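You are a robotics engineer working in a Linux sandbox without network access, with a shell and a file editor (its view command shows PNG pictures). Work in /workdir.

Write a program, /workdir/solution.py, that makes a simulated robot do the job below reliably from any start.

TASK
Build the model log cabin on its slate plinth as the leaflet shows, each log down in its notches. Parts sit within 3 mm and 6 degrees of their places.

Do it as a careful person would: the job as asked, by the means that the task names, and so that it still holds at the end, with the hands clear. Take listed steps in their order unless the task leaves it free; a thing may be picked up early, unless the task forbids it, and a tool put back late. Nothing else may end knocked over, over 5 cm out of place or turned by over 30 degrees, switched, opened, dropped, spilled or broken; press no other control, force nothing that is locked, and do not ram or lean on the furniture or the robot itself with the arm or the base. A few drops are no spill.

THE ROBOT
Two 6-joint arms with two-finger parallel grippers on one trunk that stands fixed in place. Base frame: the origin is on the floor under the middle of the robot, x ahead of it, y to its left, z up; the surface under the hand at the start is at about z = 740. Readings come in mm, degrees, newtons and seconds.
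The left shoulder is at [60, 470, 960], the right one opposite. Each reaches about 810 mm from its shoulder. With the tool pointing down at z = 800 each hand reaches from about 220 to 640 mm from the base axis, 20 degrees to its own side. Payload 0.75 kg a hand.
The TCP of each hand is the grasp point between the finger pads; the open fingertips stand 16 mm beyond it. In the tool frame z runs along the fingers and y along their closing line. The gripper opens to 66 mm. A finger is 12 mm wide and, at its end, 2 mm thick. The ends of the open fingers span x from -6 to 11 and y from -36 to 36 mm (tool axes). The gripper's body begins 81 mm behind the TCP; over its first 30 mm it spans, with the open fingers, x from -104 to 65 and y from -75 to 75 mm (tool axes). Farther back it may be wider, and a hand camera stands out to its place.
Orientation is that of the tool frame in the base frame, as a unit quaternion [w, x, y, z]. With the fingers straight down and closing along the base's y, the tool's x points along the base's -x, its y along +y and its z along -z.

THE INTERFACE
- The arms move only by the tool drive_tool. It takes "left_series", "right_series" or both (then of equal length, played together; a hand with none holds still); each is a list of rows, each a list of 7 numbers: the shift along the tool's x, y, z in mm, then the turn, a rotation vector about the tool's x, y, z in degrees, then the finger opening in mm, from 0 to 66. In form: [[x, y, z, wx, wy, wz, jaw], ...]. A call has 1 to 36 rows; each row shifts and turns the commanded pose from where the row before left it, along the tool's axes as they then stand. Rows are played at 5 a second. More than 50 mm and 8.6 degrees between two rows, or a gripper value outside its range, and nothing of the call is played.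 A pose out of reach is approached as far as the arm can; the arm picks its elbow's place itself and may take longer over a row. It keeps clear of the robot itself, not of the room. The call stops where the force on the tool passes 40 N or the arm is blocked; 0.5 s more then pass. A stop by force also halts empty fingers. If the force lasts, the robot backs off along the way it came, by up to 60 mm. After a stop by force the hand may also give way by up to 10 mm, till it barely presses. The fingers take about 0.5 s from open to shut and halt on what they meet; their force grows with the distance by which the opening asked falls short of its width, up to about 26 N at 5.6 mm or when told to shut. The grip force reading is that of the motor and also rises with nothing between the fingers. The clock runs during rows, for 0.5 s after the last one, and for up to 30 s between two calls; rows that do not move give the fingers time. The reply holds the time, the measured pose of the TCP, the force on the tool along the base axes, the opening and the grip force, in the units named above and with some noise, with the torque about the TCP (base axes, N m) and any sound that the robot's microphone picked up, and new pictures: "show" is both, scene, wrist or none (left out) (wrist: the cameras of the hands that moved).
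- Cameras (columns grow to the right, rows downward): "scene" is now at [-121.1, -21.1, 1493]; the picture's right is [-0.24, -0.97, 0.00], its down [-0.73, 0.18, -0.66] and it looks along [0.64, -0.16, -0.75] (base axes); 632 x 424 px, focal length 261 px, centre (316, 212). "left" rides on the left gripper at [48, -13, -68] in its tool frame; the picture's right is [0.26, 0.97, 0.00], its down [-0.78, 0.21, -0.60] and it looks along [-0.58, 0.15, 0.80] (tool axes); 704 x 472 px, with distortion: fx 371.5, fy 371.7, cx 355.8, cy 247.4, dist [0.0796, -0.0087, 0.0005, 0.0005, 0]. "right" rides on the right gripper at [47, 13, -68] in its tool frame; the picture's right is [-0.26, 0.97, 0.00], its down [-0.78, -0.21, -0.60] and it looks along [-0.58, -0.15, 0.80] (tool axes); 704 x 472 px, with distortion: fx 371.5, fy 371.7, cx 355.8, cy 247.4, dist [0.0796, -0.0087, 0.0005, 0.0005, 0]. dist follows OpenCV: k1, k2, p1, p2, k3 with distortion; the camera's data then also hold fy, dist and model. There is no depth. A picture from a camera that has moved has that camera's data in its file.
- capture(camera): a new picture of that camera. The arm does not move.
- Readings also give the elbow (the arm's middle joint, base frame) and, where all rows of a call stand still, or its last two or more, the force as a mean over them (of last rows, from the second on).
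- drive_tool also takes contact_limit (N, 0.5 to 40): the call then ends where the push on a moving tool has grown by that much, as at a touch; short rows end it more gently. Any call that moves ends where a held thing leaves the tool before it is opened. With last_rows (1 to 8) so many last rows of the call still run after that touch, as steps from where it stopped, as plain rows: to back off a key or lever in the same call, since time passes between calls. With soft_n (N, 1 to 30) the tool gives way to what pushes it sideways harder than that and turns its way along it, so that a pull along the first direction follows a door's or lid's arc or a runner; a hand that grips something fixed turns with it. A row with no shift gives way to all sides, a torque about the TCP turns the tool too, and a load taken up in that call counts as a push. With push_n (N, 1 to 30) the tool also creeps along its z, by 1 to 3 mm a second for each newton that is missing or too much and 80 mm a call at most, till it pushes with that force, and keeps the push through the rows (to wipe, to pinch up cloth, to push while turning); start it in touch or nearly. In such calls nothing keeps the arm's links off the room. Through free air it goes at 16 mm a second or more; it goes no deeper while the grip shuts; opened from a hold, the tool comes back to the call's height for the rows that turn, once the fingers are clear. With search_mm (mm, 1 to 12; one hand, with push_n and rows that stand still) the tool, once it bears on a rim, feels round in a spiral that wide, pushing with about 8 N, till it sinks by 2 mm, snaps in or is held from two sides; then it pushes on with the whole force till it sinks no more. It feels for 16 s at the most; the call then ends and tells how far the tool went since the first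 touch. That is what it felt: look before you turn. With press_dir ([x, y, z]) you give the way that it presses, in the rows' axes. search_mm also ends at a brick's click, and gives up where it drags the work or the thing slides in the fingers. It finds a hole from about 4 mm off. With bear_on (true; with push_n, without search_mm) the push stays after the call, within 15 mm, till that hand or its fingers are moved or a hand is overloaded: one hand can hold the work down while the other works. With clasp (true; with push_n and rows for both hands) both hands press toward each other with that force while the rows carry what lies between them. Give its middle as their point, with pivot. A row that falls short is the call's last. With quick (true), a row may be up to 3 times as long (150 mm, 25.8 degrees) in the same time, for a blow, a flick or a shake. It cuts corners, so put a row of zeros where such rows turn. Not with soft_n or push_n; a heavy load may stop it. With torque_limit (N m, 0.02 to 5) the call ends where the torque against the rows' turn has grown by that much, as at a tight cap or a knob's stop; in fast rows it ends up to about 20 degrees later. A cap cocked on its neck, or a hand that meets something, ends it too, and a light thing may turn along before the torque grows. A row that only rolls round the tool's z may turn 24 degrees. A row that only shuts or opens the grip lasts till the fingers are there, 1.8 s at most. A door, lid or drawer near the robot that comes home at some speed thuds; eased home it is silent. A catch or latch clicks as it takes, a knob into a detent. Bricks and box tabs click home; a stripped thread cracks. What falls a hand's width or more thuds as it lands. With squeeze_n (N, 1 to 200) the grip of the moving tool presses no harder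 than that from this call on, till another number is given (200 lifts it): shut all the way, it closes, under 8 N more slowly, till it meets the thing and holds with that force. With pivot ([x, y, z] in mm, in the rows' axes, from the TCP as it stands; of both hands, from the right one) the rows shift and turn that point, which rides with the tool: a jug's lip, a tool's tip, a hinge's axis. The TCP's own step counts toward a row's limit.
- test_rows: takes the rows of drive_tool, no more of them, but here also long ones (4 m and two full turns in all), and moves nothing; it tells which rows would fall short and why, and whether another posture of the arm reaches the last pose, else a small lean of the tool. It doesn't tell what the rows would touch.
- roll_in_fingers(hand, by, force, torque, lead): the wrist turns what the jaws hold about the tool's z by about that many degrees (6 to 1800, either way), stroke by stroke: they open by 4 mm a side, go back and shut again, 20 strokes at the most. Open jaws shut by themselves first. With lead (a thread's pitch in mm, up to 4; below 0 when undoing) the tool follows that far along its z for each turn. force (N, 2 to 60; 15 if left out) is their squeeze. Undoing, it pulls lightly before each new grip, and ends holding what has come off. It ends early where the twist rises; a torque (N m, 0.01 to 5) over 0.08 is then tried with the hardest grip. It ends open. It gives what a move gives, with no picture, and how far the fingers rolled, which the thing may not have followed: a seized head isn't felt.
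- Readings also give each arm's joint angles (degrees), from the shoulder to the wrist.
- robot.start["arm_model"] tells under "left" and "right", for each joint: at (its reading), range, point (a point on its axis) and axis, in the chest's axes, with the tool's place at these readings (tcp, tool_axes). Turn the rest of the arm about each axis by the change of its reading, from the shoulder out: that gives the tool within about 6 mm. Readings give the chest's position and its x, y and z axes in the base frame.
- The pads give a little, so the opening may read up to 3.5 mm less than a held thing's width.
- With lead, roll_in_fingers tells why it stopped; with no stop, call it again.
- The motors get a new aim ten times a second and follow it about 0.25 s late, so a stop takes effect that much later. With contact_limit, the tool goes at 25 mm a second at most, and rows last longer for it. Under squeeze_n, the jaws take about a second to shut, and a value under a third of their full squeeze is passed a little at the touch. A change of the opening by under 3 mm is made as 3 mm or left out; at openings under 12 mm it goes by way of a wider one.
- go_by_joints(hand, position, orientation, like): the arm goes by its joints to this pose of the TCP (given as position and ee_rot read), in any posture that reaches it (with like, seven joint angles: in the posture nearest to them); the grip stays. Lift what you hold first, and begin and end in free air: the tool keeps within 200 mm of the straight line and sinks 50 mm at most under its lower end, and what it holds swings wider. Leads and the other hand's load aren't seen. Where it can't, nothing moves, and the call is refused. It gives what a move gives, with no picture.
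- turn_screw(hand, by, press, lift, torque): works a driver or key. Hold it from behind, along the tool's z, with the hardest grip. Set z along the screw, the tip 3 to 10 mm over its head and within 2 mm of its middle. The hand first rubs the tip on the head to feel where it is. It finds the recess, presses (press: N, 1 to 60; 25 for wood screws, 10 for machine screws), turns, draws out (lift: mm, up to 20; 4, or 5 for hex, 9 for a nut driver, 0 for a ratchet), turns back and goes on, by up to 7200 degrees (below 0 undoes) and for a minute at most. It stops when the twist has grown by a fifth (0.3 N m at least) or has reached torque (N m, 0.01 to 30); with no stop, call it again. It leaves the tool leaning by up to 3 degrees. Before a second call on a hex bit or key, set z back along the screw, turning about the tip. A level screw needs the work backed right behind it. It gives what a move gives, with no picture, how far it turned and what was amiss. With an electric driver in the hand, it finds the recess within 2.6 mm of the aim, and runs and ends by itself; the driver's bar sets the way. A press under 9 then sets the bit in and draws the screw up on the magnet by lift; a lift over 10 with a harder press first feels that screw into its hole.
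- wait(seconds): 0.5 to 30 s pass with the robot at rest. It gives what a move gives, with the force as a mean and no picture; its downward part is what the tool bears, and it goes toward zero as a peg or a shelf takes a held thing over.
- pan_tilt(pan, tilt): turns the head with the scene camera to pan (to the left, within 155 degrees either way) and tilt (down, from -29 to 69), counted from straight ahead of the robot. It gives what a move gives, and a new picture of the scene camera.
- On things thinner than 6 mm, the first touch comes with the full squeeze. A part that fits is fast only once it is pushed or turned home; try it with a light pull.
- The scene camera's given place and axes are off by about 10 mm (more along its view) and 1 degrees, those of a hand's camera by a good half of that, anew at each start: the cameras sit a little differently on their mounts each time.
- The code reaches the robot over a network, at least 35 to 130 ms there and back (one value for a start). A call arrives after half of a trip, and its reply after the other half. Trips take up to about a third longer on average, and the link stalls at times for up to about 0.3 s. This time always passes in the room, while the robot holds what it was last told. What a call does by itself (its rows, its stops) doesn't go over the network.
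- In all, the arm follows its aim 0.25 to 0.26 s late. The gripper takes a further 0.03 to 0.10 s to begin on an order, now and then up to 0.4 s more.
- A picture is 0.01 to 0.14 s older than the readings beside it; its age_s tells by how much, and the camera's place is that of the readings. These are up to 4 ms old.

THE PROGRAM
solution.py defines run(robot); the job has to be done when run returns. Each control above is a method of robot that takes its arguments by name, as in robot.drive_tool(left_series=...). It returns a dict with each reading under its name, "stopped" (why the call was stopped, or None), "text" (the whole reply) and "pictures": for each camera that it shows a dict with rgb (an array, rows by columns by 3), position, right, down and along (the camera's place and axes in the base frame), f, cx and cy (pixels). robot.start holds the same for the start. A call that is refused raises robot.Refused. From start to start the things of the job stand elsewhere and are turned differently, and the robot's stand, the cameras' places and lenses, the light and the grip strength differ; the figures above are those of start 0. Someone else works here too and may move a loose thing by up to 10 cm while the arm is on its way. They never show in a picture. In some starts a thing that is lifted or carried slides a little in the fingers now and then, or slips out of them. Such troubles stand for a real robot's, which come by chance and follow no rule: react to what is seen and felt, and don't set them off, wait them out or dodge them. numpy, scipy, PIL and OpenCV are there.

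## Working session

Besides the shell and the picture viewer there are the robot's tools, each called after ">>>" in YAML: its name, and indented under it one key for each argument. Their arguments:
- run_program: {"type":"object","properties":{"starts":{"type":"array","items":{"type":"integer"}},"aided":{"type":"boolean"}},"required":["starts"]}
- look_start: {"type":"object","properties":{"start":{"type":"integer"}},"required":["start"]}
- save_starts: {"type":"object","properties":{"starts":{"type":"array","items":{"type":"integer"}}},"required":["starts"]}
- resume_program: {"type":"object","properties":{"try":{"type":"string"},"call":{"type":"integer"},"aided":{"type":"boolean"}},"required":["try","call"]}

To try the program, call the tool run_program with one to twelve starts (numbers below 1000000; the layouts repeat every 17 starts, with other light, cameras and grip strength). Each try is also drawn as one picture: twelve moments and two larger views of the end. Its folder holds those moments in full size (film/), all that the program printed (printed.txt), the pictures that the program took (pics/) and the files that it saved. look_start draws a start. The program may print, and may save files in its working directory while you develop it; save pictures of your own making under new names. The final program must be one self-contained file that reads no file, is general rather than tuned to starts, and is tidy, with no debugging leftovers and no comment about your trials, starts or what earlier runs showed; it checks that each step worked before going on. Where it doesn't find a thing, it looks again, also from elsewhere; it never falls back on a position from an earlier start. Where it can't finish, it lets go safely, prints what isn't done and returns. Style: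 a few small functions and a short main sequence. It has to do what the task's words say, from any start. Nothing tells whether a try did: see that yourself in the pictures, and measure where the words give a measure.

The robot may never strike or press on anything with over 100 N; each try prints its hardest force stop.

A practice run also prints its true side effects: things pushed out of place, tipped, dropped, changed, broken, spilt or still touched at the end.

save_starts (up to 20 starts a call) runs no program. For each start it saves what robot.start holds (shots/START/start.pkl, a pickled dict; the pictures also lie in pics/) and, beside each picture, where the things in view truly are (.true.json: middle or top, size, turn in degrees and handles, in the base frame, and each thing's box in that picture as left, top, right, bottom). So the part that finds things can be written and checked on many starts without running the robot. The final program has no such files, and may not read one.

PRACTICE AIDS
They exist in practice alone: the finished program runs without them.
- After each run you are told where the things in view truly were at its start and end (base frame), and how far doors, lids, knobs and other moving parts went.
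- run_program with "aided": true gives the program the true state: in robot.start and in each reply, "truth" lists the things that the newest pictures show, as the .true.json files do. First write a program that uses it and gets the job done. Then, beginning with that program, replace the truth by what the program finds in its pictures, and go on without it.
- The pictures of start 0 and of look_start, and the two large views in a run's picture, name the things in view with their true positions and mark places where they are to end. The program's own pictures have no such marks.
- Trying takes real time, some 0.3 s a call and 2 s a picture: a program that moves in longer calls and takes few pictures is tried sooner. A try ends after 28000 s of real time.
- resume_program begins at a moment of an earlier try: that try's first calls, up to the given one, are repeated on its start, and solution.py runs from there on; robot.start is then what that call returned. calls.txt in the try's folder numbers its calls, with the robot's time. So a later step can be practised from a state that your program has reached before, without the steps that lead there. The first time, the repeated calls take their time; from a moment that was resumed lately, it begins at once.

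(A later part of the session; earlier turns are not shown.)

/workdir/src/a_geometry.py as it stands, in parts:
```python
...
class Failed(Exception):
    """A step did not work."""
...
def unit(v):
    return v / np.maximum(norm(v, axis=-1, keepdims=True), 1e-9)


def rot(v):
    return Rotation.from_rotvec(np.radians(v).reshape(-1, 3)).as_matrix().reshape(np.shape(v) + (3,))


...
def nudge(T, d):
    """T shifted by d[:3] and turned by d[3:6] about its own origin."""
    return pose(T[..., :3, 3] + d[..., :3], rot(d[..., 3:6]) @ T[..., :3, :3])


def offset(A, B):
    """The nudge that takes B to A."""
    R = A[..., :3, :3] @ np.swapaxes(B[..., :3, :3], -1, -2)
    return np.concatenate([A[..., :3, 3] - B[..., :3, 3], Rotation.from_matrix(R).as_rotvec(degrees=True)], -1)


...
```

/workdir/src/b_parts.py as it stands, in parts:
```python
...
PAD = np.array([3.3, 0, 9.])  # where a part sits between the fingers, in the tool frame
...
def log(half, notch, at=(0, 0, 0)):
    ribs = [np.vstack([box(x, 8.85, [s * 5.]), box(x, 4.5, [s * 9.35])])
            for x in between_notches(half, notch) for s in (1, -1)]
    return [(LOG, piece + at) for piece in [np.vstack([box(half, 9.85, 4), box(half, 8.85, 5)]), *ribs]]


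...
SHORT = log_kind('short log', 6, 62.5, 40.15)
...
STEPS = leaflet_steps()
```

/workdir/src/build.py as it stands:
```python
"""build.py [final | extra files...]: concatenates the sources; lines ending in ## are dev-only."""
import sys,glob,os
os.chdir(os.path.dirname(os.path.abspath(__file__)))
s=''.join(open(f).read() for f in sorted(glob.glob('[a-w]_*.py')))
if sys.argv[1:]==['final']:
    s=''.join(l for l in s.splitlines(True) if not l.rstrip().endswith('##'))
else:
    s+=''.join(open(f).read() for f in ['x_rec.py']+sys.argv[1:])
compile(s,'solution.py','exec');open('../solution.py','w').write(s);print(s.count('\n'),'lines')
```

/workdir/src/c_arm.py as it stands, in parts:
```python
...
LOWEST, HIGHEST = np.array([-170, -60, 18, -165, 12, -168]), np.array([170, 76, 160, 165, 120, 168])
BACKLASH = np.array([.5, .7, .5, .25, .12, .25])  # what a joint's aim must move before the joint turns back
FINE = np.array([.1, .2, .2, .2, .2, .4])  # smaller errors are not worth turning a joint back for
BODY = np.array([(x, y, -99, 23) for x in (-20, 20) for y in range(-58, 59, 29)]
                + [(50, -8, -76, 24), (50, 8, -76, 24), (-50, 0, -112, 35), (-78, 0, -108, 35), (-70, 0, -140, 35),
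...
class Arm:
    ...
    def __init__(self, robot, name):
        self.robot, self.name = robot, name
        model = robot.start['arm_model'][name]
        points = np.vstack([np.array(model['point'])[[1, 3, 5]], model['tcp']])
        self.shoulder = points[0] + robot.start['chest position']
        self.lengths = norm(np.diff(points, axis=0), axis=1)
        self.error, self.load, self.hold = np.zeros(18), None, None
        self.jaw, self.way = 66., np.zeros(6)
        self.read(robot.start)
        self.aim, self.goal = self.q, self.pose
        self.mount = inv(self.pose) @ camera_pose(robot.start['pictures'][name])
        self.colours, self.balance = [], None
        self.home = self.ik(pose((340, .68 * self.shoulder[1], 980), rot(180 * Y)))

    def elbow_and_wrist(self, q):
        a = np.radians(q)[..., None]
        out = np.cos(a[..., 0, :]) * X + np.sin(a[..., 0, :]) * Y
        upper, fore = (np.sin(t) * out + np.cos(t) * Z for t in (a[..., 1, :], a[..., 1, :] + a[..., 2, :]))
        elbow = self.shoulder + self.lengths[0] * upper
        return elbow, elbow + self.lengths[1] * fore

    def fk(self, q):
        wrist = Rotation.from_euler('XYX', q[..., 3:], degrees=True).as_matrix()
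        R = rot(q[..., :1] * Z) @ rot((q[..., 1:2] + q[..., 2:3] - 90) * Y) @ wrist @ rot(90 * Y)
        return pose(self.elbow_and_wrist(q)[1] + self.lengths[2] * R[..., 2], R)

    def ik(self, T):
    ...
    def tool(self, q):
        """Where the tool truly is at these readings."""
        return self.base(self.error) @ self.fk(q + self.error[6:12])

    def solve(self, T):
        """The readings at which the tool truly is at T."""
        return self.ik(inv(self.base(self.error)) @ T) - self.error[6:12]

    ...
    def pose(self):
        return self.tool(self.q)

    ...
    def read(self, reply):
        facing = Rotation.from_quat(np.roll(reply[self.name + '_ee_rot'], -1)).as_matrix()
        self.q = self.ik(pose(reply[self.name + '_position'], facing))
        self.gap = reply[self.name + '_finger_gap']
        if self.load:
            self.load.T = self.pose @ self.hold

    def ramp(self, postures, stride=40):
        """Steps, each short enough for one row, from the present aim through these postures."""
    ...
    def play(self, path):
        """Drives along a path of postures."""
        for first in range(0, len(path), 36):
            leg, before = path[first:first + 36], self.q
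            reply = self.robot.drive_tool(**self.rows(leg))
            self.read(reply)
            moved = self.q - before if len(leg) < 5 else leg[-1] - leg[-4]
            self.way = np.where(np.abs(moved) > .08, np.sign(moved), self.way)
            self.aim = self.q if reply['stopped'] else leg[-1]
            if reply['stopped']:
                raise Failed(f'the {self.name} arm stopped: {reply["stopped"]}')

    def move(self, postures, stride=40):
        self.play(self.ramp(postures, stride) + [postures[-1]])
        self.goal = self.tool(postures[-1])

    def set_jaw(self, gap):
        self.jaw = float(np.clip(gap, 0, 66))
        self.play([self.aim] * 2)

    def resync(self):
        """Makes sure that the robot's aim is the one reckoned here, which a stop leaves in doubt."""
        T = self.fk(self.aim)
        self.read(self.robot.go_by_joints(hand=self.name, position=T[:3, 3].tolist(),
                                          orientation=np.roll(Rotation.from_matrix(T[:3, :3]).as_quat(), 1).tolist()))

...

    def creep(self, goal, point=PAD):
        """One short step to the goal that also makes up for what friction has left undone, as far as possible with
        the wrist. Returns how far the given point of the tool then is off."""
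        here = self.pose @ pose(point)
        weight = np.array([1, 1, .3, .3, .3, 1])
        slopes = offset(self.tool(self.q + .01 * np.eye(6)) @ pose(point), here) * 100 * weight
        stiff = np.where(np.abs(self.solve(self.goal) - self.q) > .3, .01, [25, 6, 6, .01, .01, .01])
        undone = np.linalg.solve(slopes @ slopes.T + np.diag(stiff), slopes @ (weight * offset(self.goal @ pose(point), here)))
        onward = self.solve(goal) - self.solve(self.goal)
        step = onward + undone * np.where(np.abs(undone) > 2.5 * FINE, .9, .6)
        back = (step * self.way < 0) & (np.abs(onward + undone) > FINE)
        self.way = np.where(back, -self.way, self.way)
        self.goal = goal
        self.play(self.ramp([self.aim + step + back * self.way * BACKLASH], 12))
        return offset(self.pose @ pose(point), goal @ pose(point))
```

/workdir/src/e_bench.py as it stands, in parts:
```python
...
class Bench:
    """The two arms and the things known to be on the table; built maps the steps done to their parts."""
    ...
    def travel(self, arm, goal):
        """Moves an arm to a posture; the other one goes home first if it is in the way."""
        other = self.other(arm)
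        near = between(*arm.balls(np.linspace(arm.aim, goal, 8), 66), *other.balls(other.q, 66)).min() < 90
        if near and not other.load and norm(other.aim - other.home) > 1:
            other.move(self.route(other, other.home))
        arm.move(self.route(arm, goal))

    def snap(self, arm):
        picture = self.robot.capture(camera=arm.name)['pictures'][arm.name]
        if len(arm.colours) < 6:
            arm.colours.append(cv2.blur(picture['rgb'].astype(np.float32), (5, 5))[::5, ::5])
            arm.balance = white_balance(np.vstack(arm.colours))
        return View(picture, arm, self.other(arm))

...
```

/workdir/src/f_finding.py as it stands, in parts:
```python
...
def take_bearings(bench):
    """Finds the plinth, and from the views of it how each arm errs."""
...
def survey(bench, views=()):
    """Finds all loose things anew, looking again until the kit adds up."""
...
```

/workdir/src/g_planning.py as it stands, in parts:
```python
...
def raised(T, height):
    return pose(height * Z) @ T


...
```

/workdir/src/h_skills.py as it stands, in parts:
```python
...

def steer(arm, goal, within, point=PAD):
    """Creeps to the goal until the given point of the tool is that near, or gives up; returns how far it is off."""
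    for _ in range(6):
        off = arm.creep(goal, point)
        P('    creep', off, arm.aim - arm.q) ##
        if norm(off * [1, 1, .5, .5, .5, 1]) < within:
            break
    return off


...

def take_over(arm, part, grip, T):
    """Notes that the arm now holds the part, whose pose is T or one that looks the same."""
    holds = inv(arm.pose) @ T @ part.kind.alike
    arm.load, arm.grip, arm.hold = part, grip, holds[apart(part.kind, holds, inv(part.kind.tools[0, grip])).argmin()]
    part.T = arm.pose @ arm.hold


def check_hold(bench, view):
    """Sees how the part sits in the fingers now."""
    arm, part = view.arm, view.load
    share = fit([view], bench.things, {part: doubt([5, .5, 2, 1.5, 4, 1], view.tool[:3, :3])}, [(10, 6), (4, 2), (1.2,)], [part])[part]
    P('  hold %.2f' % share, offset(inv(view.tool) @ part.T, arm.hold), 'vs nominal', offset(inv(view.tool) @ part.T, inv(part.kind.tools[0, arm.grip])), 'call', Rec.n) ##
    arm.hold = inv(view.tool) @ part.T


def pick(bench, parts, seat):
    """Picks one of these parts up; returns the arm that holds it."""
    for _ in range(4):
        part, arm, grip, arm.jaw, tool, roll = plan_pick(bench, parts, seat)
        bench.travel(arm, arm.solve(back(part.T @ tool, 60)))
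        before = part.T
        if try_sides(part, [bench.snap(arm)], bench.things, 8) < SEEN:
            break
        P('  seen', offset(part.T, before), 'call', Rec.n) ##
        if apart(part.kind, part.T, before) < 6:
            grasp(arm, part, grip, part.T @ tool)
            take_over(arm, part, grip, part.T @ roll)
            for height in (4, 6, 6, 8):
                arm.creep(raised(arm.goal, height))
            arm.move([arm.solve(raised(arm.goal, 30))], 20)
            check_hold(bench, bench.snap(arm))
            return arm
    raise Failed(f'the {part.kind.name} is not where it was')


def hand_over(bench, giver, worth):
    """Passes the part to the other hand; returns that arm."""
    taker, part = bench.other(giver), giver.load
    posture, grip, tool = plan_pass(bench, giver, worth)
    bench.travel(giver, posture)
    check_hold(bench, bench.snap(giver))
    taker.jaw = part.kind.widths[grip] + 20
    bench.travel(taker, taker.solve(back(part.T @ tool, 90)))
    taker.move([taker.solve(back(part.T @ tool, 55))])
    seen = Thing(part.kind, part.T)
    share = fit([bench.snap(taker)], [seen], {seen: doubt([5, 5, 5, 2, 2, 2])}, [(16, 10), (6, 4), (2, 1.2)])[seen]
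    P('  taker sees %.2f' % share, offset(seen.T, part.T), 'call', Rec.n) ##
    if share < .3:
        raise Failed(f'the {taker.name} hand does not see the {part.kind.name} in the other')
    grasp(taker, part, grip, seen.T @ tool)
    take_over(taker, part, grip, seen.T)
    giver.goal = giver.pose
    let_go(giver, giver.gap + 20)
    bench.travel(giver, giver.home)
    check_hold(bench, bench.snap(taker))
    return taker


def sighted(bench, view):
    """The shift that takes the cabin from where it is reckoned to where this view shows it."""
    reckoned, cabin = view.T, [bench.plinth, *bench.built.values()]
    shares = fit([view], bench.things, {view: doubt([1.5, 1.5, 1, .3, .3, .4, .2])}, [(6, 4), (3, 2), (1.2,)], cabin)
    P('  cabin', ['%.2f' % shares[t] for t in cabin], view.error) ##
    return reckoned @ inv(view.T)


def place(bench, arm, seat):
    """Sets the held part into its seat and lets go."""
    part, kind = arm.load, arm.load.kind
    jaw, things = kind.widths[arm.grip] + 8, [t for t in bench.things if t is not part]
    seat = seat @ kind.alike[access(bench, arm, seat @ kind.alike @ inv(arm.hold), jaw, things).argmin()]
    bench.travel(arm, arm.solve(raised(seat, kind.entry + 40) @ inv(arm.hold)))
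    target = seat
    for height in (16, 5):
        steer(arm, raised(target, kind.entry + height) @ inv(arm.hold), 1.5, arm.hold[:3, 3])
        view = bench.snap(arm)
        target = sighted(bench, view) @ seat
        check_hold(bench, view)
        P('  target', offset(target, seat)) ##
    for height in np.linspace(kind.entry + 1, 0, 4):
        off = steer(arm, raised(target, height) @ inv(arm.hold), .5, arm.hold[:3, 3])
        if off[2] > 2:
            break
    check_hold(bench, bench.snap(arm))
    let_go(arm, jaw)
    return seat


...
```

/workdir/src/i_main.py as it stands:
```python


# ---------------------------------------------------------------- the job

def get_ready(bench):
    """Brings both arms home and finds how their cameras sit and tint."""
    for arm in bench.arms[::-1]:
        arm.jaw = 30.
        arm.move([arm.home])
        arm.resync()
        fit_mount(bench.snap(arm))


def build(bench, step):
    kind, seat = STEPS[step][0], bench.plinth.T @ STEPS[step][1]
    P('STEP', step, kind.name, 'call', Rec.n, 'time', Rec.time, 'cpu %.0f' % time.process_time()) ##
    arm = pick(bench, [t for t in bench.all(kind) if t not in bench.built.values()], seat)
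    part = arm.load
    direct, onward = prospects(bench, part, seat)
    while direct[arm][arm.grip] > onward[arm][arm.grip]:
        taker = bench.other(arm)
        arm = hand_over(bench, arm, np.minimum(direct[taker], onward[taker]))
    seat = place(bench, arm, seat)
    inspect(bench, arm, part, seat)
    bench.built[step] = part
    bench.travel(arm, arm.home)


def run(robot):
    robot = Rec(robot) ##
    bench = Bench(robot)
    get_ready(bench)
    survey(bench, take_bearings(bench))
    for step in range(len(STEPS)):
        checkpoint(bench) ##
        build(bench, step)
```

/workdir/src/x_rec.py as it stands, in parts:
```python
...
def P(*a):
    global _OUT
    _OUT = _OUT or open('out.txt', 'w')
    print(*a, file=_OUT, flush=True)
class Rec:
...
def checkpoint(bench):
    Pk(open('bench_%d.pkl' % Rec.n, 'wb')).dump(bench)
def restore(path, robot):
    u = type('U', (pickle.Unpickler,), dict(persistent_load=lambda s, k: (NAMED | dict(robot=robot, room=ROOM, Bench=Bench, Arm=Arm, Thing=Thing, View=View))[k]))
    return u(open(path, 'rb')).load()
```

```bash
cd /workdir/runs && cat 014_start0/out.txt; tail -28 014_start1/out.txt
```

```text
[430, -200, 850] (0, 1.2, 12, 1) [-1.1 -0.7  0.1 -0.8 -0.6 -0.2  1.1  1.5  1.   1.5] [-2.4  0.8  1.  -0.7 -1.9  0.1  0.5  0.4  0.2  0.2] [-2.6 -2.7 -0.6 -1.7 -2.2  0.3  2.6  3.2  4.1  3.3]
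[430, -200, 850] (1, 1.2, 12, 1) [ 0.7 -3.  -2.2  0.9 -0.3  0.2  0.6  0.4  0.9  1.1] [-3.3 -1.  -0.9  0.4  0.5  0.8  0.3  0.4  0.3  0.2] [-5.1 -4.6  1.3  2.1  0.5  0.4  0.6  1.6  1.7  1.7]
[430, -200, 850] (0, 1.2, 12, 3) [-0.9 -1.9 -1.3 -0.  -0.1  1.   0.1  0.7  0.2  0.2] [-3.9  0.1  0.2  0.   2.3 -2.1  1.   0.8  1.   0.7] [-4.4 -4.7 -0.8  1.7  1.3  1.4  0.4  1.4  0.8  1.1]
[430, -200, 850] (0, 2.5, 20, 2) [-0.8 -0.2 -0.3 -1.1  0.2  0.   0.3  0.8 -0.2  0. ] [-2.4  0.2 -0.3 -0.5  0.8 -1.5 -0.5 -0.4 -0.3  0. ] [-4.2 -1.5  1.5  0.  -1.4 -2.9  1.6  2.8  2.7  2.5]
[510, -150, 880] (0, 1.2, 12, 1) [-3.   0.2 -1.1  0.4 -0.7  1.   0.7  0.5  0.6  1.3] [-3.2  0.7 -0.5  0.7  0.9 -1.1  0.3  0.   0.   0.2] [-6.4 -3.7 -2.6  0.  -1.7  1.8  2.2  3.2  5.2  6.1]
[510, -150, 880] (1, 1.2, 12, 1) [-1.4 -1.8 -0.5  0.6 -0.   1.1 -0.4 -0.1  0.7  1. ] [-2.5  2.  -3.1 -1.1 -0.6  0.1  0.  -0.1  0.3  0.2] [-7.1 -5.7 -1.4 -0.3 -0.3  1.   0.2  3.2  5.   6. ]
[510, -150, 880] (0, 1.2, 12, 3) [-2.3 -1.   2.7 -0.7 -1.5  0.7  0.9  0.   0.4  0.1] [-5.3  0.6  1.7 -1.6  1.8  0.8  0.1  0.2  0.2 -0.1] [-7.6 -4.8  1.4 -4.  -4.7  2.7  2.1  2.3  3.8  4.4]
[510, -150, 880] (0, 2.5, 20, 2) [-0.7 -2.   0.5  0.9 -1.2 -0.2  0.3  0.5  0.7  1.3] [-2.  -0.7 -0.1  0.9 -0.9 -2.  -0.1  0.4  0.3  0.8] [-4.9 -6.5  1.3  1.9 -3.4  0.2  2.7  3.4  2.7  2.7]
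[380, -300, 860] (0, 1.2, 12, 1) [-0.7 -0.8 -0.7  0.2  0.4  2.2 -0.6 -0.8 -1.6 -1.5] [-3.2  1.1  0.5 -0.9  0.3  1.  -0.  -0.   0.   0.1] [-2.7  1.4 -0.3 -0.2 -0.8  0.   0.   0.  -0.4 -0.5]
[380, -300, 860] (1, 1.2, 12, 1) [ 0.6 -0.4 -2.  -0.6  0.9 -1.6  0.4  0.8  0.6  1. ] [-1.4  0.5  1.1 -1.3 -0.7 -0.4  0.3  0.5  0.3  0.2] [-2.2 -2.3 -2.4  0.9  2.5 -0.7  1.1  1.1  1.6  1.3]
[380, -300, 860] (0, 1.2, 12, 3) [-1.9  2.6 -0.5 -0.3 -0.2  1.5  0.3 -1.  -1.5 -1.2] [-2.6  2.1 -1.3 -1.4  2.2 -0.7  0.5  0.3  0.4  0.4] [-5.2  3.4 -0.4 -0.9  0.1 -0.4  1.3  0.1  0.9  1.1]
[380, -300, 860] (0, 2.5, 20, 2) [ 0.9 -0.3 -2.5  1.3 -0.9 -0.8  0.7  0.9  1.2  0.5] [-1.5 -1.4  1.7  0.9 -0.2 -1.4 -0.   0.1  0.1 -0.1] [-3.7  2.4 -0.4 -1.1  0.1 -0.3 -0.6  0.   0.8  0.6]
[450, -330, 850] (0, 1.2, 12, 1) [ 1.5 -2.7 -1.4  1.1  0.1 -0.6  0.3  0.4  1.1  1. ] [-1.8 -0.5 -1.5 -0.3  0.4 -0.7  0.9  1.9  1.8  2. ] [-2.8 -3.6 -1.4  0.9 -0.2  0.2  1.8  2.3  2.   3.2]
[450, -330, 850] (1, 1.2, 12, 1) [-1.3  0.9  0.9 -1.1  0.1 -1.5  1.2  1.2  1.7  2.2] [-0.6 -0.8 -0.2 -0.9 -3.1  1.7  0.3  0.2  0.3  0.2] [-1.2 -1.2 -1.3 -2.1  0.3 -0.4  1.6  1.6  2.6  1.4]
[450, -330, 850] (0, 1.2, 12, 3) [-0.9 -1.6  0.   1.8  0.3 -0.4  0.1 -0.1 -0.1 -0. ] [-2.3  0.7 -1.2  0.3 -0.6  0.3  0.1  0.1  0.   0. ] [-5.  -1.   0.1  0.8 -0.2 -0.2  1.1  1.8  1.8  1.3]
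[450, -330, 850] (0, 2.5, 20, 2) [-1.4  0.8 -0.9  1.4 -0.1  0.3 -0.   0.   0.   0.2] [-0.6 -0.3 -1.3 -0.2  0.3 -0.3 -0.1 -0.2  0.1  0. ] [-4.9  1.6  0.8  0.3 -0.6  1.  -0.5  0.1 -1.2 -0.8]
(0, 1.2, 12, 1)
[[1.78 1.47 0.94 0.69 0.5  1.25 0.72 0.91 1.12 1.33]
 [2.72 0.79 0.97 0.68 1.09 0.81 0.54 0.96 0.92 0.99]
 [3.96 3.   1.51 0.97 1.45 0.92 1.93 2.54 3.46 3.83]
 [0.34 0.09 0.26 0.32 0.34 0.18 0.05 0.08 0.13 0.19]
 [0.55 0.23 0.45 0.39 0.34 0.36 0.19 0.22 0.28 0.28]
 [0.26 0.1  0.26 0.12 0.1  0.14 0.13 0.17 0.17 0.17]]
(1, 1.2, 12, 1)
[[1.06 1.81 1.56 0.81 0.47 1.22 0.71 0.77 1.07 1.43]
 [2.21 1.22 1.7  0.99 1.65 0.98 0.26 0.33 0.32 0.21]
 [4.55 3.89 1.67 1.56 1.29 0.67 1.02 2.04 3.05 3.26]
 [0.43 0.27 0.45 0.18 0.27 0.28 0.14 0.13 0.23 0.2 ]
 [0.37 0.55 0.54 0.42 0.45 0.41 0.12 0.18 0.22 0.27]
 [0.09 0.12 0.11 0.08 0.07 0.2  0.06 0.06 0.06 0.06]]
(0, 1.2, 12, 3)
[[1.65 1.85 1.51 0.98 0.79 0.96 0.49 0.61 0.77 0.63]
 [3.74 1.15 1.22 1.09 1.84 1.16 0.58 0.46 0.54 0.43]
 [5.68 3.8  0.83 2.25 2.44 1.54 1.37 1.62 2.19 2.42]
 [0.34 0.38 0.33 0.36 0.42 0.39 0.15 0.14 0.19 0.18]
 [0.66 0.42 0.22 0.33 0.37 0.31 0.16 0.15 0.19 0.27]
 [0.45 0.14 0.12 0.08 0.13 0.17 0.07 0.07 0.07 0.1 ]]
(0, 2.5, 20, 2)
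[[0.96 1.09 1.37 1.17 0.77 0.46 0.4  0.66 0.7  0.71]
 [1.75 0.81 1.06 0.68 0.63 1.45 0.24 0.31 0.24 0.4 ]
 [4.45 3.63 1.09 1.11 1.86 1.54 1.62 2.2  2.04 1.91]
 [0.35 0.3  0.14 0.13 0.2  0.19 0.08 0.07 0.06 0.08]
 [0.51 0.25 0.13 0.06 0.17 0.13 0.06 0.04 0.01 0.06]
 [0.25 0.21 0.19 0.1  0.02 0.16 0.04 0.04 0.   0.04]]
(0, 1.2, 12, 1)
[[1.65 1.85 0.69 2.36 0.42 1.   0.99 1.24 1.58 1.55]
 [2.02 0.96 0.8  1.27 0.32 0.8  0.39 0.34 0.4  0.46]
 [3.2  3.25 0.99 1.49 1.2  1.34 2.04 3.8  3.91 4.37]
 [0.45 0.2  0.17 0.25 0.16 0.21 0.12 0.17 0.22 0.22]
 [0.43 0.43 0.53 0.35 0.33 0.47 0.19 0.27 0.32 0.32]
 [0.34 0.14 0.2  0.2  0.17 0.12 0.08 0.08 0.09 0.11]]
(1, 1.2, 12, 1)
[[0.75 1.84 1.22 1.56 1.18 0.78 0.67 1.11 1.29 1.59]
 [2.41 1.01 2.   0.7  1.59 1.19 0.18 0.18 0.18 0.19]
 [3.74 5.68 0.75 1.7  1.35 1.27 1.89 2.82 3.57 4.18]
 [0.57 0.4  0.32 0.12 0.29 0.27 0.16 0.26 0.27 0.32]
 [0.38 0.63 0.44 0.26 0.32 0.42 0.16 0.3  0.29 0.34]
 [0.1  0.16 0.22 0.17 0.16 0.15 0.08 0.09 0.09 0.09]]
(0, 1.2, 12, 3)
[[0.86 1.75 0.73 0.54 1.06 0.63 0.97 0.84 1.14 0.59]
 [2.46 0.99 1.8  0.54 0.52 0.58 0.26 0.54 0.56 0.47]
 [3.93 4.47 1.71 0.6  0.52 1.41 1.76 2.44 2.65 2.96]
 [0.37 0.42 0.27 0.29 0.29 0.18 0.12 0.17 0.17 0.17]
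 [0.36 0.49 0.47 0.47 0.41 0.41 0.21 0.28 0.28 0.28]
 [0.4  0.16 0.2  0.15 0.15 0.17 0.09 0.12 0.12 0.12]]
(0, 2.5, 20, 2)
[[1.91 1.11 0.85 1.7  0.82 0.36 0.37 0.59 0.52 0.73]
 [0.72 1.22 1.   1.17 0.66 0.34 0.16 0.07 0.21 0.38]
 [3.61 1.1  1.25 2.44 2.42 0.52 0.79 1.16 1.06 1.16]
 [0.46 0.15 0.11 0.17 0.17 0.14 0.08 0.12 0.09 0.08]
 [0.48 0.14 0.14 0.33 0.24 0.16 0.06 0.13 0.15 0.14]
 [0.32 0.22 0.31 0.31 0.2  0.18 0.01 0.   0.01 0.01]]
```

```bash
cd /workdir/src && cat > x_exp7.py <<'E'
def run(robot):
    robot = Rec(robot); b = Bench(robot); R, L = b.arms; L.move([L.home]); log = {}
    R.move([R.home]); R.resync()
    for p, yaw, lean in (([430,-200,850],30,0), ([510,-150,880],90,-15), ([380,-300,860],0,0), ([450,-330,850],-80,0)):
        for V in (('t', .5, 1, 1), ('t', .5, 2.5, 1), ('w', .3, 1, 1), ('w', .3, 2.5, 1), ('t', .5, 2.5, 4), ('w', .4, 2.5, 4), ('b', .5, 1.5, 3)):
            T = pose(p, rot(lean*(Y*.8-X*.6)) @ rot(yaw*Z) @ rot(180*Y))
            R.move([R.solve(pose([0,-60,90]) @ T), R.solve(raised(T, 40))])
            E = []; h = 40
            for i in range(14):
                e = offset(R.pose, raised(T, h)); E.append(e.copy()); e[2] = 0
                h -= 4 if i < 2 else V[2]
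                A = raised(R.fk(R.aim), -(4 if i < 2 else V[2]))
                if i < 2: A = nudge(A, -e * (1, .7)[i])
                else:
                    wt = dict(t=0, w=1, b=.5)[V[0]]; d = -V[1] * e[:3]
                    A = nudge(A, np.r_[d, wt * np.degrees(np.cross(A[:3, 2], d) / 200)])
                R.play(list(np.linspace(R.aim, R.ik(A), V[3] + 1)[1:]))
            E = np.array(E); E[:, :3] = E[:, :3] @ rot(R.q[0] * Z)
            log.setdefault(V, []).append(E)
            P(V, *E[2:, :2].T.round(1))
    for V, E in log.items(): E = np.array(E); P(V, np.sqrt((E[:, 5:] ** 2).mean((0, 1))), np.sqrt((E[..., :2] ** 2).sum(-1).mean(0)).round(1), 'dz', np.diff(E[:, 5:, 2]).std().round(2))
E
python build.py x_exp7.py
```

```text
1315 lines
```

>>> run_program:
  starts: [0,1]
  aided: true

```text
start 0: the program ran to its end; ended at 471 s after 423 calls; force stops 0; side effects: none; picture: runs/015_start0/film.png
truly, at the start (base frame, mm): cabin plinth middle [436.0, -211.0, 757.0], turned -85.0 degrees; short log middle [278.0, -443.0, 759.0], turned -92.0 degrees; long log middle [269.0, 149.0, 759.0], turned -89.0 degrees; short log middle [330.0, -445.0, 759.0], turned -92.0 degrees; long log middle [323.0, 109.0, 759.0], turned 80.0 degrees; short log middle [382.0, -447.0, 759.0], turned -92.0 degrees; long log middle [373.0, 150.0, 759.0], turned -89.0 degrees; short log middle [433.0, -450.0, 759.0], turned -92.0 degrees; long log middle [425.0, 150.0, 759.0], turned -89.0 degrees; short log middle [485.0, -452.0, 759.0], turned -92.0 degrees; long log middle [477.0, 151.0, 759.0], turned -89.0 degrees; short log middle [537.0, -454.0, 759.0], turned -92.0 degrees; long log middle [529.0, 151.0, 759.0], turned -89.0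 degrees; gable middle [271.0, -597.0, 772.0], turned -92.0 degrees; gable middle [323.0, -599.0, 772.0], turned -92.0 degrees; long log middle [475.0, 32.0, 759.0], turned -177.0 degrees
truly, at the end (base frame, mm): cabin plinth middle [436.0, -211.0, 757.0], turned -85.0 degrees; short log middle [278.0, -443.0, 759.0], turned -92.0 degrees; long log middle [269.0, 149.0, 759.0], turned -89.0 degrees; short log middle [330.0, -445.0, 759.0], turned -92.0 degrees; long log middle [323.0, 109.0, 759.0], turned 80.0 degrees; short log middle [382.0, -447.0, 759.0], turned -92.0 degrees; long log middle [373.0, 150.0, 759.0], turned -89.0 degrees; short log middle [433.0, -450.0, 759.0], turned -92.0 degrees; long log middle [425.0, 150.0, 759.0], turned -89.0 degrees; short log middle [485.0, -452.0, 759.0], turned -92.0 degrees; long log middle [477.0, 151.0, 759.0], turned -89.0 degrees; short log middle [537.0, -454.0, 759.0], turned -92.0 degrees; long log middle [529.0, 151.0, 759.0], turned -89.0 degrees; gable middle [271.0, -597.0, 772.0], turned -92.0 degrees; gable middle [323.0, -599.0, 772.0], turned -92.0 degrees; long log middle [475.0, 32.0, 759.0], turned -177.0 degrees

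start 1: the program ran to its end; ended at 445 s after 423 calls; force stops 0; side effects: none; picture: runs/015_start1/film.png
truly, at the start (base frame, mm): cabin plinth middle [416.0, -189.0, 757.0], turned -5.0 degrees; short log middle [270.0, -458.0, 759.0], turned -88.0 degrees; long log middle [261.0, 145.0, 759.0], turned -85.0 degrees; short log middle [322.0, -456.0, 759.0], turned -88.0 degrees; long log middle [313.0, 149.0, 759.0], turned -85.0 degrees; short log middle [374.0, -455.0, 759.0], turned -88.0 degrees; long log middle [365.0, 154.0, 759.0], turned -85.0 degrees; short log middle [426.0, -453.0, 759.0], turned -88.0 degrees; long log middle [417.0, 159.0, 759.0], turned -85.0 degrees; short log middle [478.0, -451.0, 759.0], turned -88.0 degrees; long log middle [468.0, 164.0, 759.0], turned -85.0 degrees; short log middle [530.0, -449.0, 759.0], turned -88.0 degrees; long log middle [520.0, 168.0, 759.0], turned -85.0 degrees; gable middle [276.0, -612.0, 772.0], turned -88.0 degrees; gable middle [327.0, -610.0, 772.0], turned -88.0 degrees; long log middle [402.0, 35.0, 759.0], turned 5.0 degrees
truly, at the end (base frame, mm): cabin plinth middle [416.0, -189.0, 757.0], turned -5.0 degrees; short log middle [270.0, -458.0, 759.0], turned -88.0 degrees; long log middle [261.0, 145.0, 759.0], turned -85.0 degrees; short log middle [322.0, -456.0, 759.0], turned -88.0 degrees; long log middle [313.0, 149.0, 759.0], turned -85.0 degrees; short log middle [374.0, -455.0, 759.0], turned -88.0 degrees; long log middle [365.0, 154.0, 759.0], turned -85.0 degrees; short log middle [426.0, -453.0, 759.0], turned -88.0 degrees; long log middle [417.0, 159.0, 759.0], turned -85.0 degrees; short log middle [478.0, -451.0, 759.0], turned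 -88.0 degrees; long log middle [468.0, 164.0, 759.0], turned -85.0 degrees; short log middle [530.0, -449.0, 759.0], turned -88.0 degrees; long log middle [520.0, 168.0, 759.0], turned -85.0 degrees; gable middle [276.0, -612.0, 772.0], turned -88.0 degrees; gable middle [327.0, -610.0, 772.0], turned -88.0 degrees; long log middle [402.0, 35.0, 759.0], turned 5.0 degrees
```

```bash
cd /workdir/runs && head -14 015_start0/out.txt | sed 's/  */ /g'; tail -7 015_start0/out.txt; tail -7 015_start1/out.txt
```

```text
('t', 0.5, 1, 1) [ 4.4 2.4 0.7 -0.2 0.3 0.4 0.4 0. 0.1 -0.2 0.1 -0. ] [-0.5 -0.5 -0.4 -0.3 -0.3 -0.3 -0.4 -0.3 -0.2 -0.3 -0.3 -0.4]
('t', 0.5, 2.5, 1) [ 0.5 1.9 3. 2.1 1.1 0.4 0. 0.6 -0.1 -0.7 -0.8 -0.5] [-0.8 -0.8 -0.8 -0.9 -0.8 -0.1 0. -0.1 0.8 0.6 0.7 0.8]
('w', 0.3, 1, 1) [ 0.8 0.4 0.8 0.7 0.4 0.9 0.4 0.1 -0.2 0.1 0.3 -0.6] [-0.6 -0.5 -0.6 -0.6 -0.6 -0.3 -0.2 0.4 0.7 0.6 0.5 0.6]
('w', 0.3, 2.5, 1) [ 4.1 3.4 0.7 1.3 0.6 0.2 0.1 0.3 0.3 -0.4 0.2 0.8] [-0.1 -1.4 -0.7 -0.4 0.2 0.1 0.1 0.3 0.2 0.2 0.3 0.1]
('t', 0.5, 2.5, 4) [ 4.9 3.6 0.4 -0.6 0.3 0.2 -0.1 0.6 0.8 -0.4 -1.1 -0.6] [ 0. -0. -0. -0.1 0. 0.1 0.1 0.1 0. 0. 0.2 0.1]
('w', 0.4, 2.5, 4) [ 2.4 3.4 0.6 1.1 1.5 -0.1 -0.5 -0.1 0.4 0.8 -0.2 0.1] [-0.5 -0.5 -0.6 -0.5 -0.5 0.5 0.5 0.3 0.3 0.4 0.4 0.4]
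('b', 0.5, 1.5, 3) [ 0.7 1.2 2.2 2.7 0.8 -0.2 -0.8 -0.7 -0.2 0.5 1. 0.2] [ 0.7 0.5 -0.6 -0.5 -0.6 -0.5 -0.6 -0.6 -0.6 -0.1 -0.3 -0.3]
('t', 0.5, 1, 1) [ 2.8 1.8 1. 0.9 0.5 0.5 -0.5 -0.3 -0.1 0. 0.5 0.8] [-1.1 -0.7 -0.3 -0.3 0.3 0.3 0.3 0.4 0.3 0.4 0.4 0.4]
('t', 0.5, 2.5, 1) [ 4. 1.8 0.6 0.6 0.9 -0.4 -0.3 -0.7 -0.8 0.2 0.9 1.5] [0.1 0.1 0.7 1. 0.9 0.8 0.6 1. 0.7 0.8 1.1 0.9]
('w', 0.3, 1, 1) [ 2.4 2.3 0.4 0.4 0.5 1.2 1.7 1.4 -0.1 0.2 0.3 0.3] [-0. -0.3 0.1 0.1 0.2 -0.1 0.1 0. -0. -0. -0.1 0. ]
('w', 0.3, 2.5, 1) [ 1.9 3.5 3. 1.2 1.3 1.1 1. -0.3 0.1 0.3 -0.2 -1.1] [ 0.5 0.4 0.2 -0. 0.1 -0. 0. 0.5 0.7 0.6 0.3 -1. ]
('t', 0.5, 2.5, 4) [ 2.9 0.5 0.4 1.4 -1.1 -0. 0.6 -0.1 -0.2 -0.2 -0.1 -0.1] [ 0.9 0.5 0.6 0.6 -0.1 -0.7 -0.7 -0.9 -0.6 -0.8 -0.7 -0.4]
('w', 0.4, 2.5, 4) [ 4.1 1. 0.2 0.7 0.7 -0.2 0.6 0.2 0.5 0. -0.6 -0.2] [-0.4 -0.8 -0.5 -0.5 -0.2 0.4 0.2 0.1 0.2 0.2 0.4 0.3]
('b', 0.5, 1.5, 3) [ 2.8 1.7 1.7 0.1 0.2 -0.3 -0.3 -0.5 -0.3 -0. 0.3 1. ] [-1.6 -0.9 -0.6 -0.4 -0.2 0.3 0.3 0.2 0.3 0.3 0.4 0.5]
('t', 0.5, 1, 1) [0.47 0.8  4.04 0.27 0.45 0.1 ] [5.2 2.4 2.8 1.7 0.9 0.7 0.5 0.9 1.  1.2 1.2 1.2 0.7 0.6] dz 0.56
('t', 0.5, 2.5, 1) [0.69 0.73 2.7  0.29 0.57 0.32] [6.6 1.5 2.8 2.5 1.9 1.5 1.1 0.8 0.7 0.8 0.9 0.8 1.1 1.1] dz 0.73
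('w', 0.3, 1, 1) [0.91 0.48 3.61 0.23 0.31 0.16] [6.1 2.1 2.2 2.5 1.7 1.3 1.3 1.4 1.4 0.8 0.6 0.4 0.4 0.8] dz 0.63
('w', 0.3, 2.5, 1) [0.7  0.5  2.78 0.14 0.21 0.28] [5.5 1.  3.2 3.  1.8 1.4 1.1 1.  0.8 0.5 0.5 0.6 0.5 0.9] dz 0.7
('t', 0.5, 2.5, 4) [0.52 0.86 3.15 0.29 0.51 0.14] [7.  1.6 3.7 2.4 1.3 1.5 1.3 1.4 1.1 0.7 0.7 0.5 0.8 0.6] dz 0.97
('w', 0.4, 2.5, 4) [0.72 0.35 2.9  0.24 0.34 0.22] [6.4 1.7 2.7 2.5 1.5 1.  1.5 0.9 0.5 0.4 0.5 0.9 0.5 0.4] dz 1.14
('b', 0.5, 1.5, 3) [0.75 0.43 4.26 0.2  0.35 0.18] [6.1 1.3 2.7 1.9 1.8 1.5 0.8 0.9 1.  0.7 0.6 0.4 0.8 0.6] dz 0.68
('t', 0.5, 1, 1) [0.81 0.81 4.07 0.25 0.45 0.29] [4.7 3.3 1.3 1.3 0.8 0.9 1.1 1.2 1.2 1.1 1.1 1.3 1.2 1.2] dz 0.68
('t', 0.5, 2.5, 1) [0.88 0.53 3.06 0.53 0.64 0.17] [5.8 3.5 3.  2.2 2.2 1.8 1.2 1.  0.7 0.7 0.8 1.1 0.8 0.7] dz 0.78
('w', 0.3, 1, 1) [0.99 0.72 3.43 0.27 0.41 0.18] [6.3 2.3 3.  3.1 2.3 1.5 1.7 1.2 1.2 0.9 1.2 1.5 1.  0.5] dz 0.72
('w', 0.3, 2.5, 1) [1.03 0.41 3.03 0.36 0.21 0.23] [6.  2.5 2.3 2.9 1.8 1.7 1.7 0.9 1.3 1.  0.6 0.6 0.6 0.6] dz 0.94
('t', 0.5, 2.5, 4) [1.09 0.68 3.97 0.37 0.58 0.14] [6.9 2.6 3.6 3.3 1.8 1.3 1.2 1.1 1.3 1.  1.1 1.1 1.6 1.6] dz 1.11
('w', 0.4, 2.5, 4) [0.87 0.42 3.14 0.4  0.28 0.4 ] [6.8 3.3 3.5 1.9 1.4 1.2 1.3 1.6 1.1 0.6 0.6 0.7 0.5 0.5] dz 0.97
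('b', 0.5, 1.5, 3) [0.54 0.6  3.48 0.22 0.3  0.2 ] [6.8 3.9 1.9 2.1 1.2 1.  1.3 0.9 0.9 0.6 0.6 0.5 0.5 0.5] dz 0.84
```

```bash
cd /workdir/src && python - <<'E'
s=open('c_arm.py').read()
a=s.index('    def creep(self')
s=s[:a]+'''    def to_go(self, goal, way, point):
        """How far a point of the tool has yet to go along the way, and the nudge that would bring it into line."""
        off = offset(goal @ pose(point), self.pose @ pose(point))
        return off[:3] @ way, off - np.r_[(off[:3] @ way) * way, 0, 0, 0]

    def creep(self, step, off, point):
        """One short step that also makes up for a part of the nudge off. Friction holds the big joints back, so
        they are given their slack on turning back, and small errors are left to the wrist."""
        aim = self.tool(self.aim) @ pose(point)
        onward = self.solve(pose(step) @ aim @ pose(-point)) - self.aim
        back = (onward * self.way < 0) & (np.abs(onward) > .03 * norm(step) + .05)
        self.way = np.where(back, -self.way, self.way)
        lever, axis = aim[:3, 3] - self.elbow_and_wrist(self.aim)[1], aim[:3, 2]
        spin = (off[3:] @ axis) * axis
        tilt = unit(off[3:] - spin) * max(norm(off[3:] - spin) - .6, 0)
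        lean = .7 * np.degrees(np.cross(lever, off[:3])) / (lever @ lever)
        mend = .75 * off if norm(off[:3]) > 2.2 else .45 * np.r_[off[:3], spin + tilt + lean]
        aim = nudge(pose(step) @ aim, mend) @ pose(-point)
        self.play(self.ramp([self.solve(aim) + back * self.way * BACKLASH], 8))
'''
s=s.replace("BACKLASH = np.array([.5, .7, .5, .25, .12, .25])","BACKLASH = np.array([.5, 1.2, .6, .2, .2, .3])")
s=s.replace("FINE = np.array([.1, .2, .2, .2, .2, .4])  # smaller errors are not worth turning a joint back for\n","")
s=s.replace("        self.aim, self.goal = self.q, self.pose\n","        self.aim = self.q\n").replace("        self.goal = self.tool(postures[-1])\n","")
s=s.replace("np.where(np.abs(moved) > .08,","np.where(np.abs(moved) > .15,")
open('c_arm.py','w').write(s)

s=open('h_skills.py').read()
a=s.index('def steer');b=s.index('def take_over')
s=s[:a]+'''def steer(arm, goal, way, stride, within=np.inf, point=PAD, press=8):
    """Creeps along the way, in steps that shrink to the stride, till a point of the tool is at the goal and that nearly
    in line, or till the aim has run press mm ahead. Returns how far the tool stays short."""
    (ahead, off), owed = arm.to_go(goal, way, point), 0
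    for _ in range(20):
        if owed > press or ahead < .25 * stride + .3 and norm(off[:3]) < within:
            break
        step, before = np.clip(ahead, 0, max(stride, .35 * ahead)), ahead
        arm.creep(step * way, off, point)
        ahead, off = arm.to_go(goal, way, point)
        owed, within = max(owed + step + ahead - before, 0), within + .05 * (step < 1)
        P('    creep %.1f -> %.1f owed %.1f' % (step, ahead, owed), off) ##
    return ahead


def withdraw(arm, way, distance):
    """Moves away in a straight line, slowly at first."""
    start = arm.pose
    for d in (5, 14, distance):
        steer(arm, pose(d * way) @ start, way, d / 2 + 1)


def grasp(arm, part, grip, tool):
    """Goes in along the fingers, shuts them, and checks that they hold the part."""
    steer(arm, back(tool, 20), tool[:3, 2], 10, 2)
    short = steer(arm, tool, tool[:3, 2], 3, 1)
    if short < 4:
        arm.set_jaw(0)
    P('  gap', arm.gap, part.kind.widths[grip]) ##
    if not -4.5 < arm.gap - part.kind.widths[grip] < 3:
        let_go(arm, max(arm.gap, part.kind.widths[grip]) + 8)
        raise Failed(f'the fingers missed the {part.kind.name}')


def let_go(arm, jaw):
    arm.load = None
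    arm.set_jaw(jaw)
    withdraw(arm, -arm.pose[:3, 2], 40)


'''+s[b:]
s=s.replace("""            for height in (4, 6, 6, 8):
                arm.creep(raised(arm.goal, height))
            arm.move([arm.solve(raised(arm.goal, 30))], 20)
""","""            withdraw(arm, Z, 50)
""").replace("    giver.goal = giver.pose\n","")
a=s.index("    target = seat\n");b=s.index("    check_hold(bench, bench.snap(arm))\n    let_go")
s=s[:a]+'''    target = seat
    for height, stride in ((18, 6), (5, 3)):
        steer(arm, raised(target, kind.entry + height) @ inv(arm.hold), -Z, stride, 1.5, arm.hold[:3, 3])
        view = bench.snap(arm)
        target = sighted(bench, view) @ seat
        check_hold(bench, view)
        P('  target', offset(target, seat)) ##
    steer(arm, raised(target, kind.entry + 1) @ inv(arm.hold), -Z, 1.5, .5, arm.hold[:3, 3])
    steer(arm, raised(target, kind.entry - 4) @ inv(arm.hold), -Z, 1.5, point=arm.hold[:3, 3], press=4)
    short = steer(arm, raised(target, -2) @ inv(arm.hold), -Z, 2, point=arm.hold[:3, 3], press=4) - 2
    P('  SHORT %.1f' % short) ##
'''+s[b:]
open('h_skills.py','w').write(s)

s=open('i_main.py').read()
a=s.index('def run(')
s=s[:a]+'''def recover(bench):
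    for arm in bench.arms:
        bench.travel(arm, arm.home)
        arm.resync()
    survey(bench)


def assemble(bench):
    for _ in range(4):
        try:
            for step in range(len(STEPS)):
                if step not in bench.built:
                    checkpoint(bench) ##
                    build(bench, step)
            return
        except Failed as trouble:
            P('TROUBLE', trouble, 'call', Rec.n) ##
            recover(bench)


def run(robot):
    robot = Rec(robot) ##
    bench = Bench(robot)
    get_ready(bench)
    survey(bench, take_bearings(bench))
    assemble(bench)
'''
open('i_main.py','w').write(s)
s=open('build.py').read()
s=s.replace("else:\n","""elif sys.argv[1:2]==['resume']:
    s+=open('x_rec.py').read()+'''
def run(robot):
    Rec.n = %s
    assemble(restore('/workdir/runs/%s/bench_%s.pkl', Rec(robot)))
'''%(sys.argv[3],sys.argv[2],sys.argv[3])+''.join(open(f).read() for f in sys.argv[4:])
else:
""")
open('build.py','w').write(s)
E
python build.py
```

```text
1322 lines
```

>>> run_program:
  starts: [0]
  aided: true

```text
start 0: the program crashed; ended at 1088 s after 905 calls; force stops 0; side effects: lc long5 is still touched; picture: runs/016_start0/film.png
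truly, at the start (base frame, mm): cabin plinth middle [436.0, -211.0, 757.0], turned -85.0 degrees; short log middle [278.0, -443.0, 759.0], turned -92.0 degrees; long log middle [269.0, 149.0, 759.0], turned -89.0 degrees; short log middle [330.0, -445.0, 759.0], turned -92.0 degrees; long log middle [323.0, 109.0, 759.0], turned 80.0 degrees; short log middle [382.0, -447.0, 759.0], turned -92.0 degrees; long log middle [373.0, 150.0, 759.0], turned -89.0 degrees; short log middle [433.0, -450.0, 759.0], turned -92.0 degrees; long log middle [425.0, 150.0, 759.0], turned -89.0 degrees; short log middle [485.0, -452.0, 759.0], turned -92.0 degrees; long log middle [477.0, 151.0, 759.0], turned -89.0 degrees; short log middle [537.0, -454.0, 759.0], turned -92.0 degrees; long log middle [529.0, 151.0, 759.0], turned -89.0 degrees; gable middle [271.0, -597.0, 772.0], turned -92.0 degrees; gable middle [323.0, -599.0, 772.0], turned -92.0 degrees; long log middle [475.0, 32.0, 759.0], turned -177.0 degrees
truly, at the end (base frame, mm): cabin plinth middle [436.0, -211.0, 757.0], turned -85.0 degrees; short log middle [441.0, -150.0, 807.0], turned -177.0 degrees; long log middle [486.0, -205.0, 777.0], turned -85.0 degrees; short log middle [452.0, -266.0, 807.0], turned -176.0 degrees; long log middle [406.0, -210.0, 797.0], turned 95.0 degrees; short log middle [441.0, -152.0, 767.0], turned -174.0 degrees; long log middle [406.0, -212.0, 777.0], turned -85.0 degrees; short log middle [452.0, -267.0, 767.0], turned -175.0 degrees; long log middle [485.0, -205.0, 797.0], turned 95.0 degrees; short log middle [451.0, -266.0, 787.0], turned -175.0 degrees; long log middle [487.0, -206.0, 817.0], turned -85.0 degrees; short log middle [440.0, -150.0, 787.0], turned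 -175.0 degrees; long log middle [363.0, 1.0, 876.0], turned -1.0 degrees; gable middle [271.0, -597.0, 772.0], turned -92.0 degrees; gable middle [323.0, -599.0, 772.0], turned -92.0 degrees; long log middle [477.0, 32.0, 759.0], turned -177.0 degrees
Traceback (most recent call last):
  File "solution.py", line 1277, in assemble
    build(bench, step)
    ~~~~~^^^^^^^^^^^^^
  File "solution.py", line 1257, in build
    arm = hand_over(bench, arm, np.minimum(direct[taker], onward[taker]))
  File "solution.py", line 1193, in hand_over
    bench.travel(giver, giver.home)
    ~~~~~~~~~~~~^^^^^^^^^^^^^^^^^^^
  File "solution.py", line 792, in travel
    arm.move(self.route(arm, goal))
             ~~~~~~~~~~^^^^^^^^^^^
  File "solution.py", line 784, in route
    raise Failed(f'no clear way for the {arm.name} arm')
<run_path>.Failed: no clear way for the left arm

During handling of the above exception, another exception occurred:

Traceback (most recent call last):
  File "solution.py", line 1289, in run
    assemble(bench)
    ~~~~~~~~^^^^^^^
  File "solution.py", line 1281, in assemble
    recover(bench)
    ~~~~~~~^^^^^^^
  File "solution.py", line 1266, in recover
    bench.travel(arm, arm.home)
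    ~~~~~~~~~~~~^^^^^^^^^^^^^^^
  File "solution.py", line 791, in travel
    other.move(self.route(other, other.home))
               ~~~~~~~~~~^^^^^^^^^^^^^^^^^^^
  File "solution.py", line 784, in route
    raise Failed(f'no clear way for the {arm.name} arm')
<run_path>.Failed: no clear way for the left arm
```

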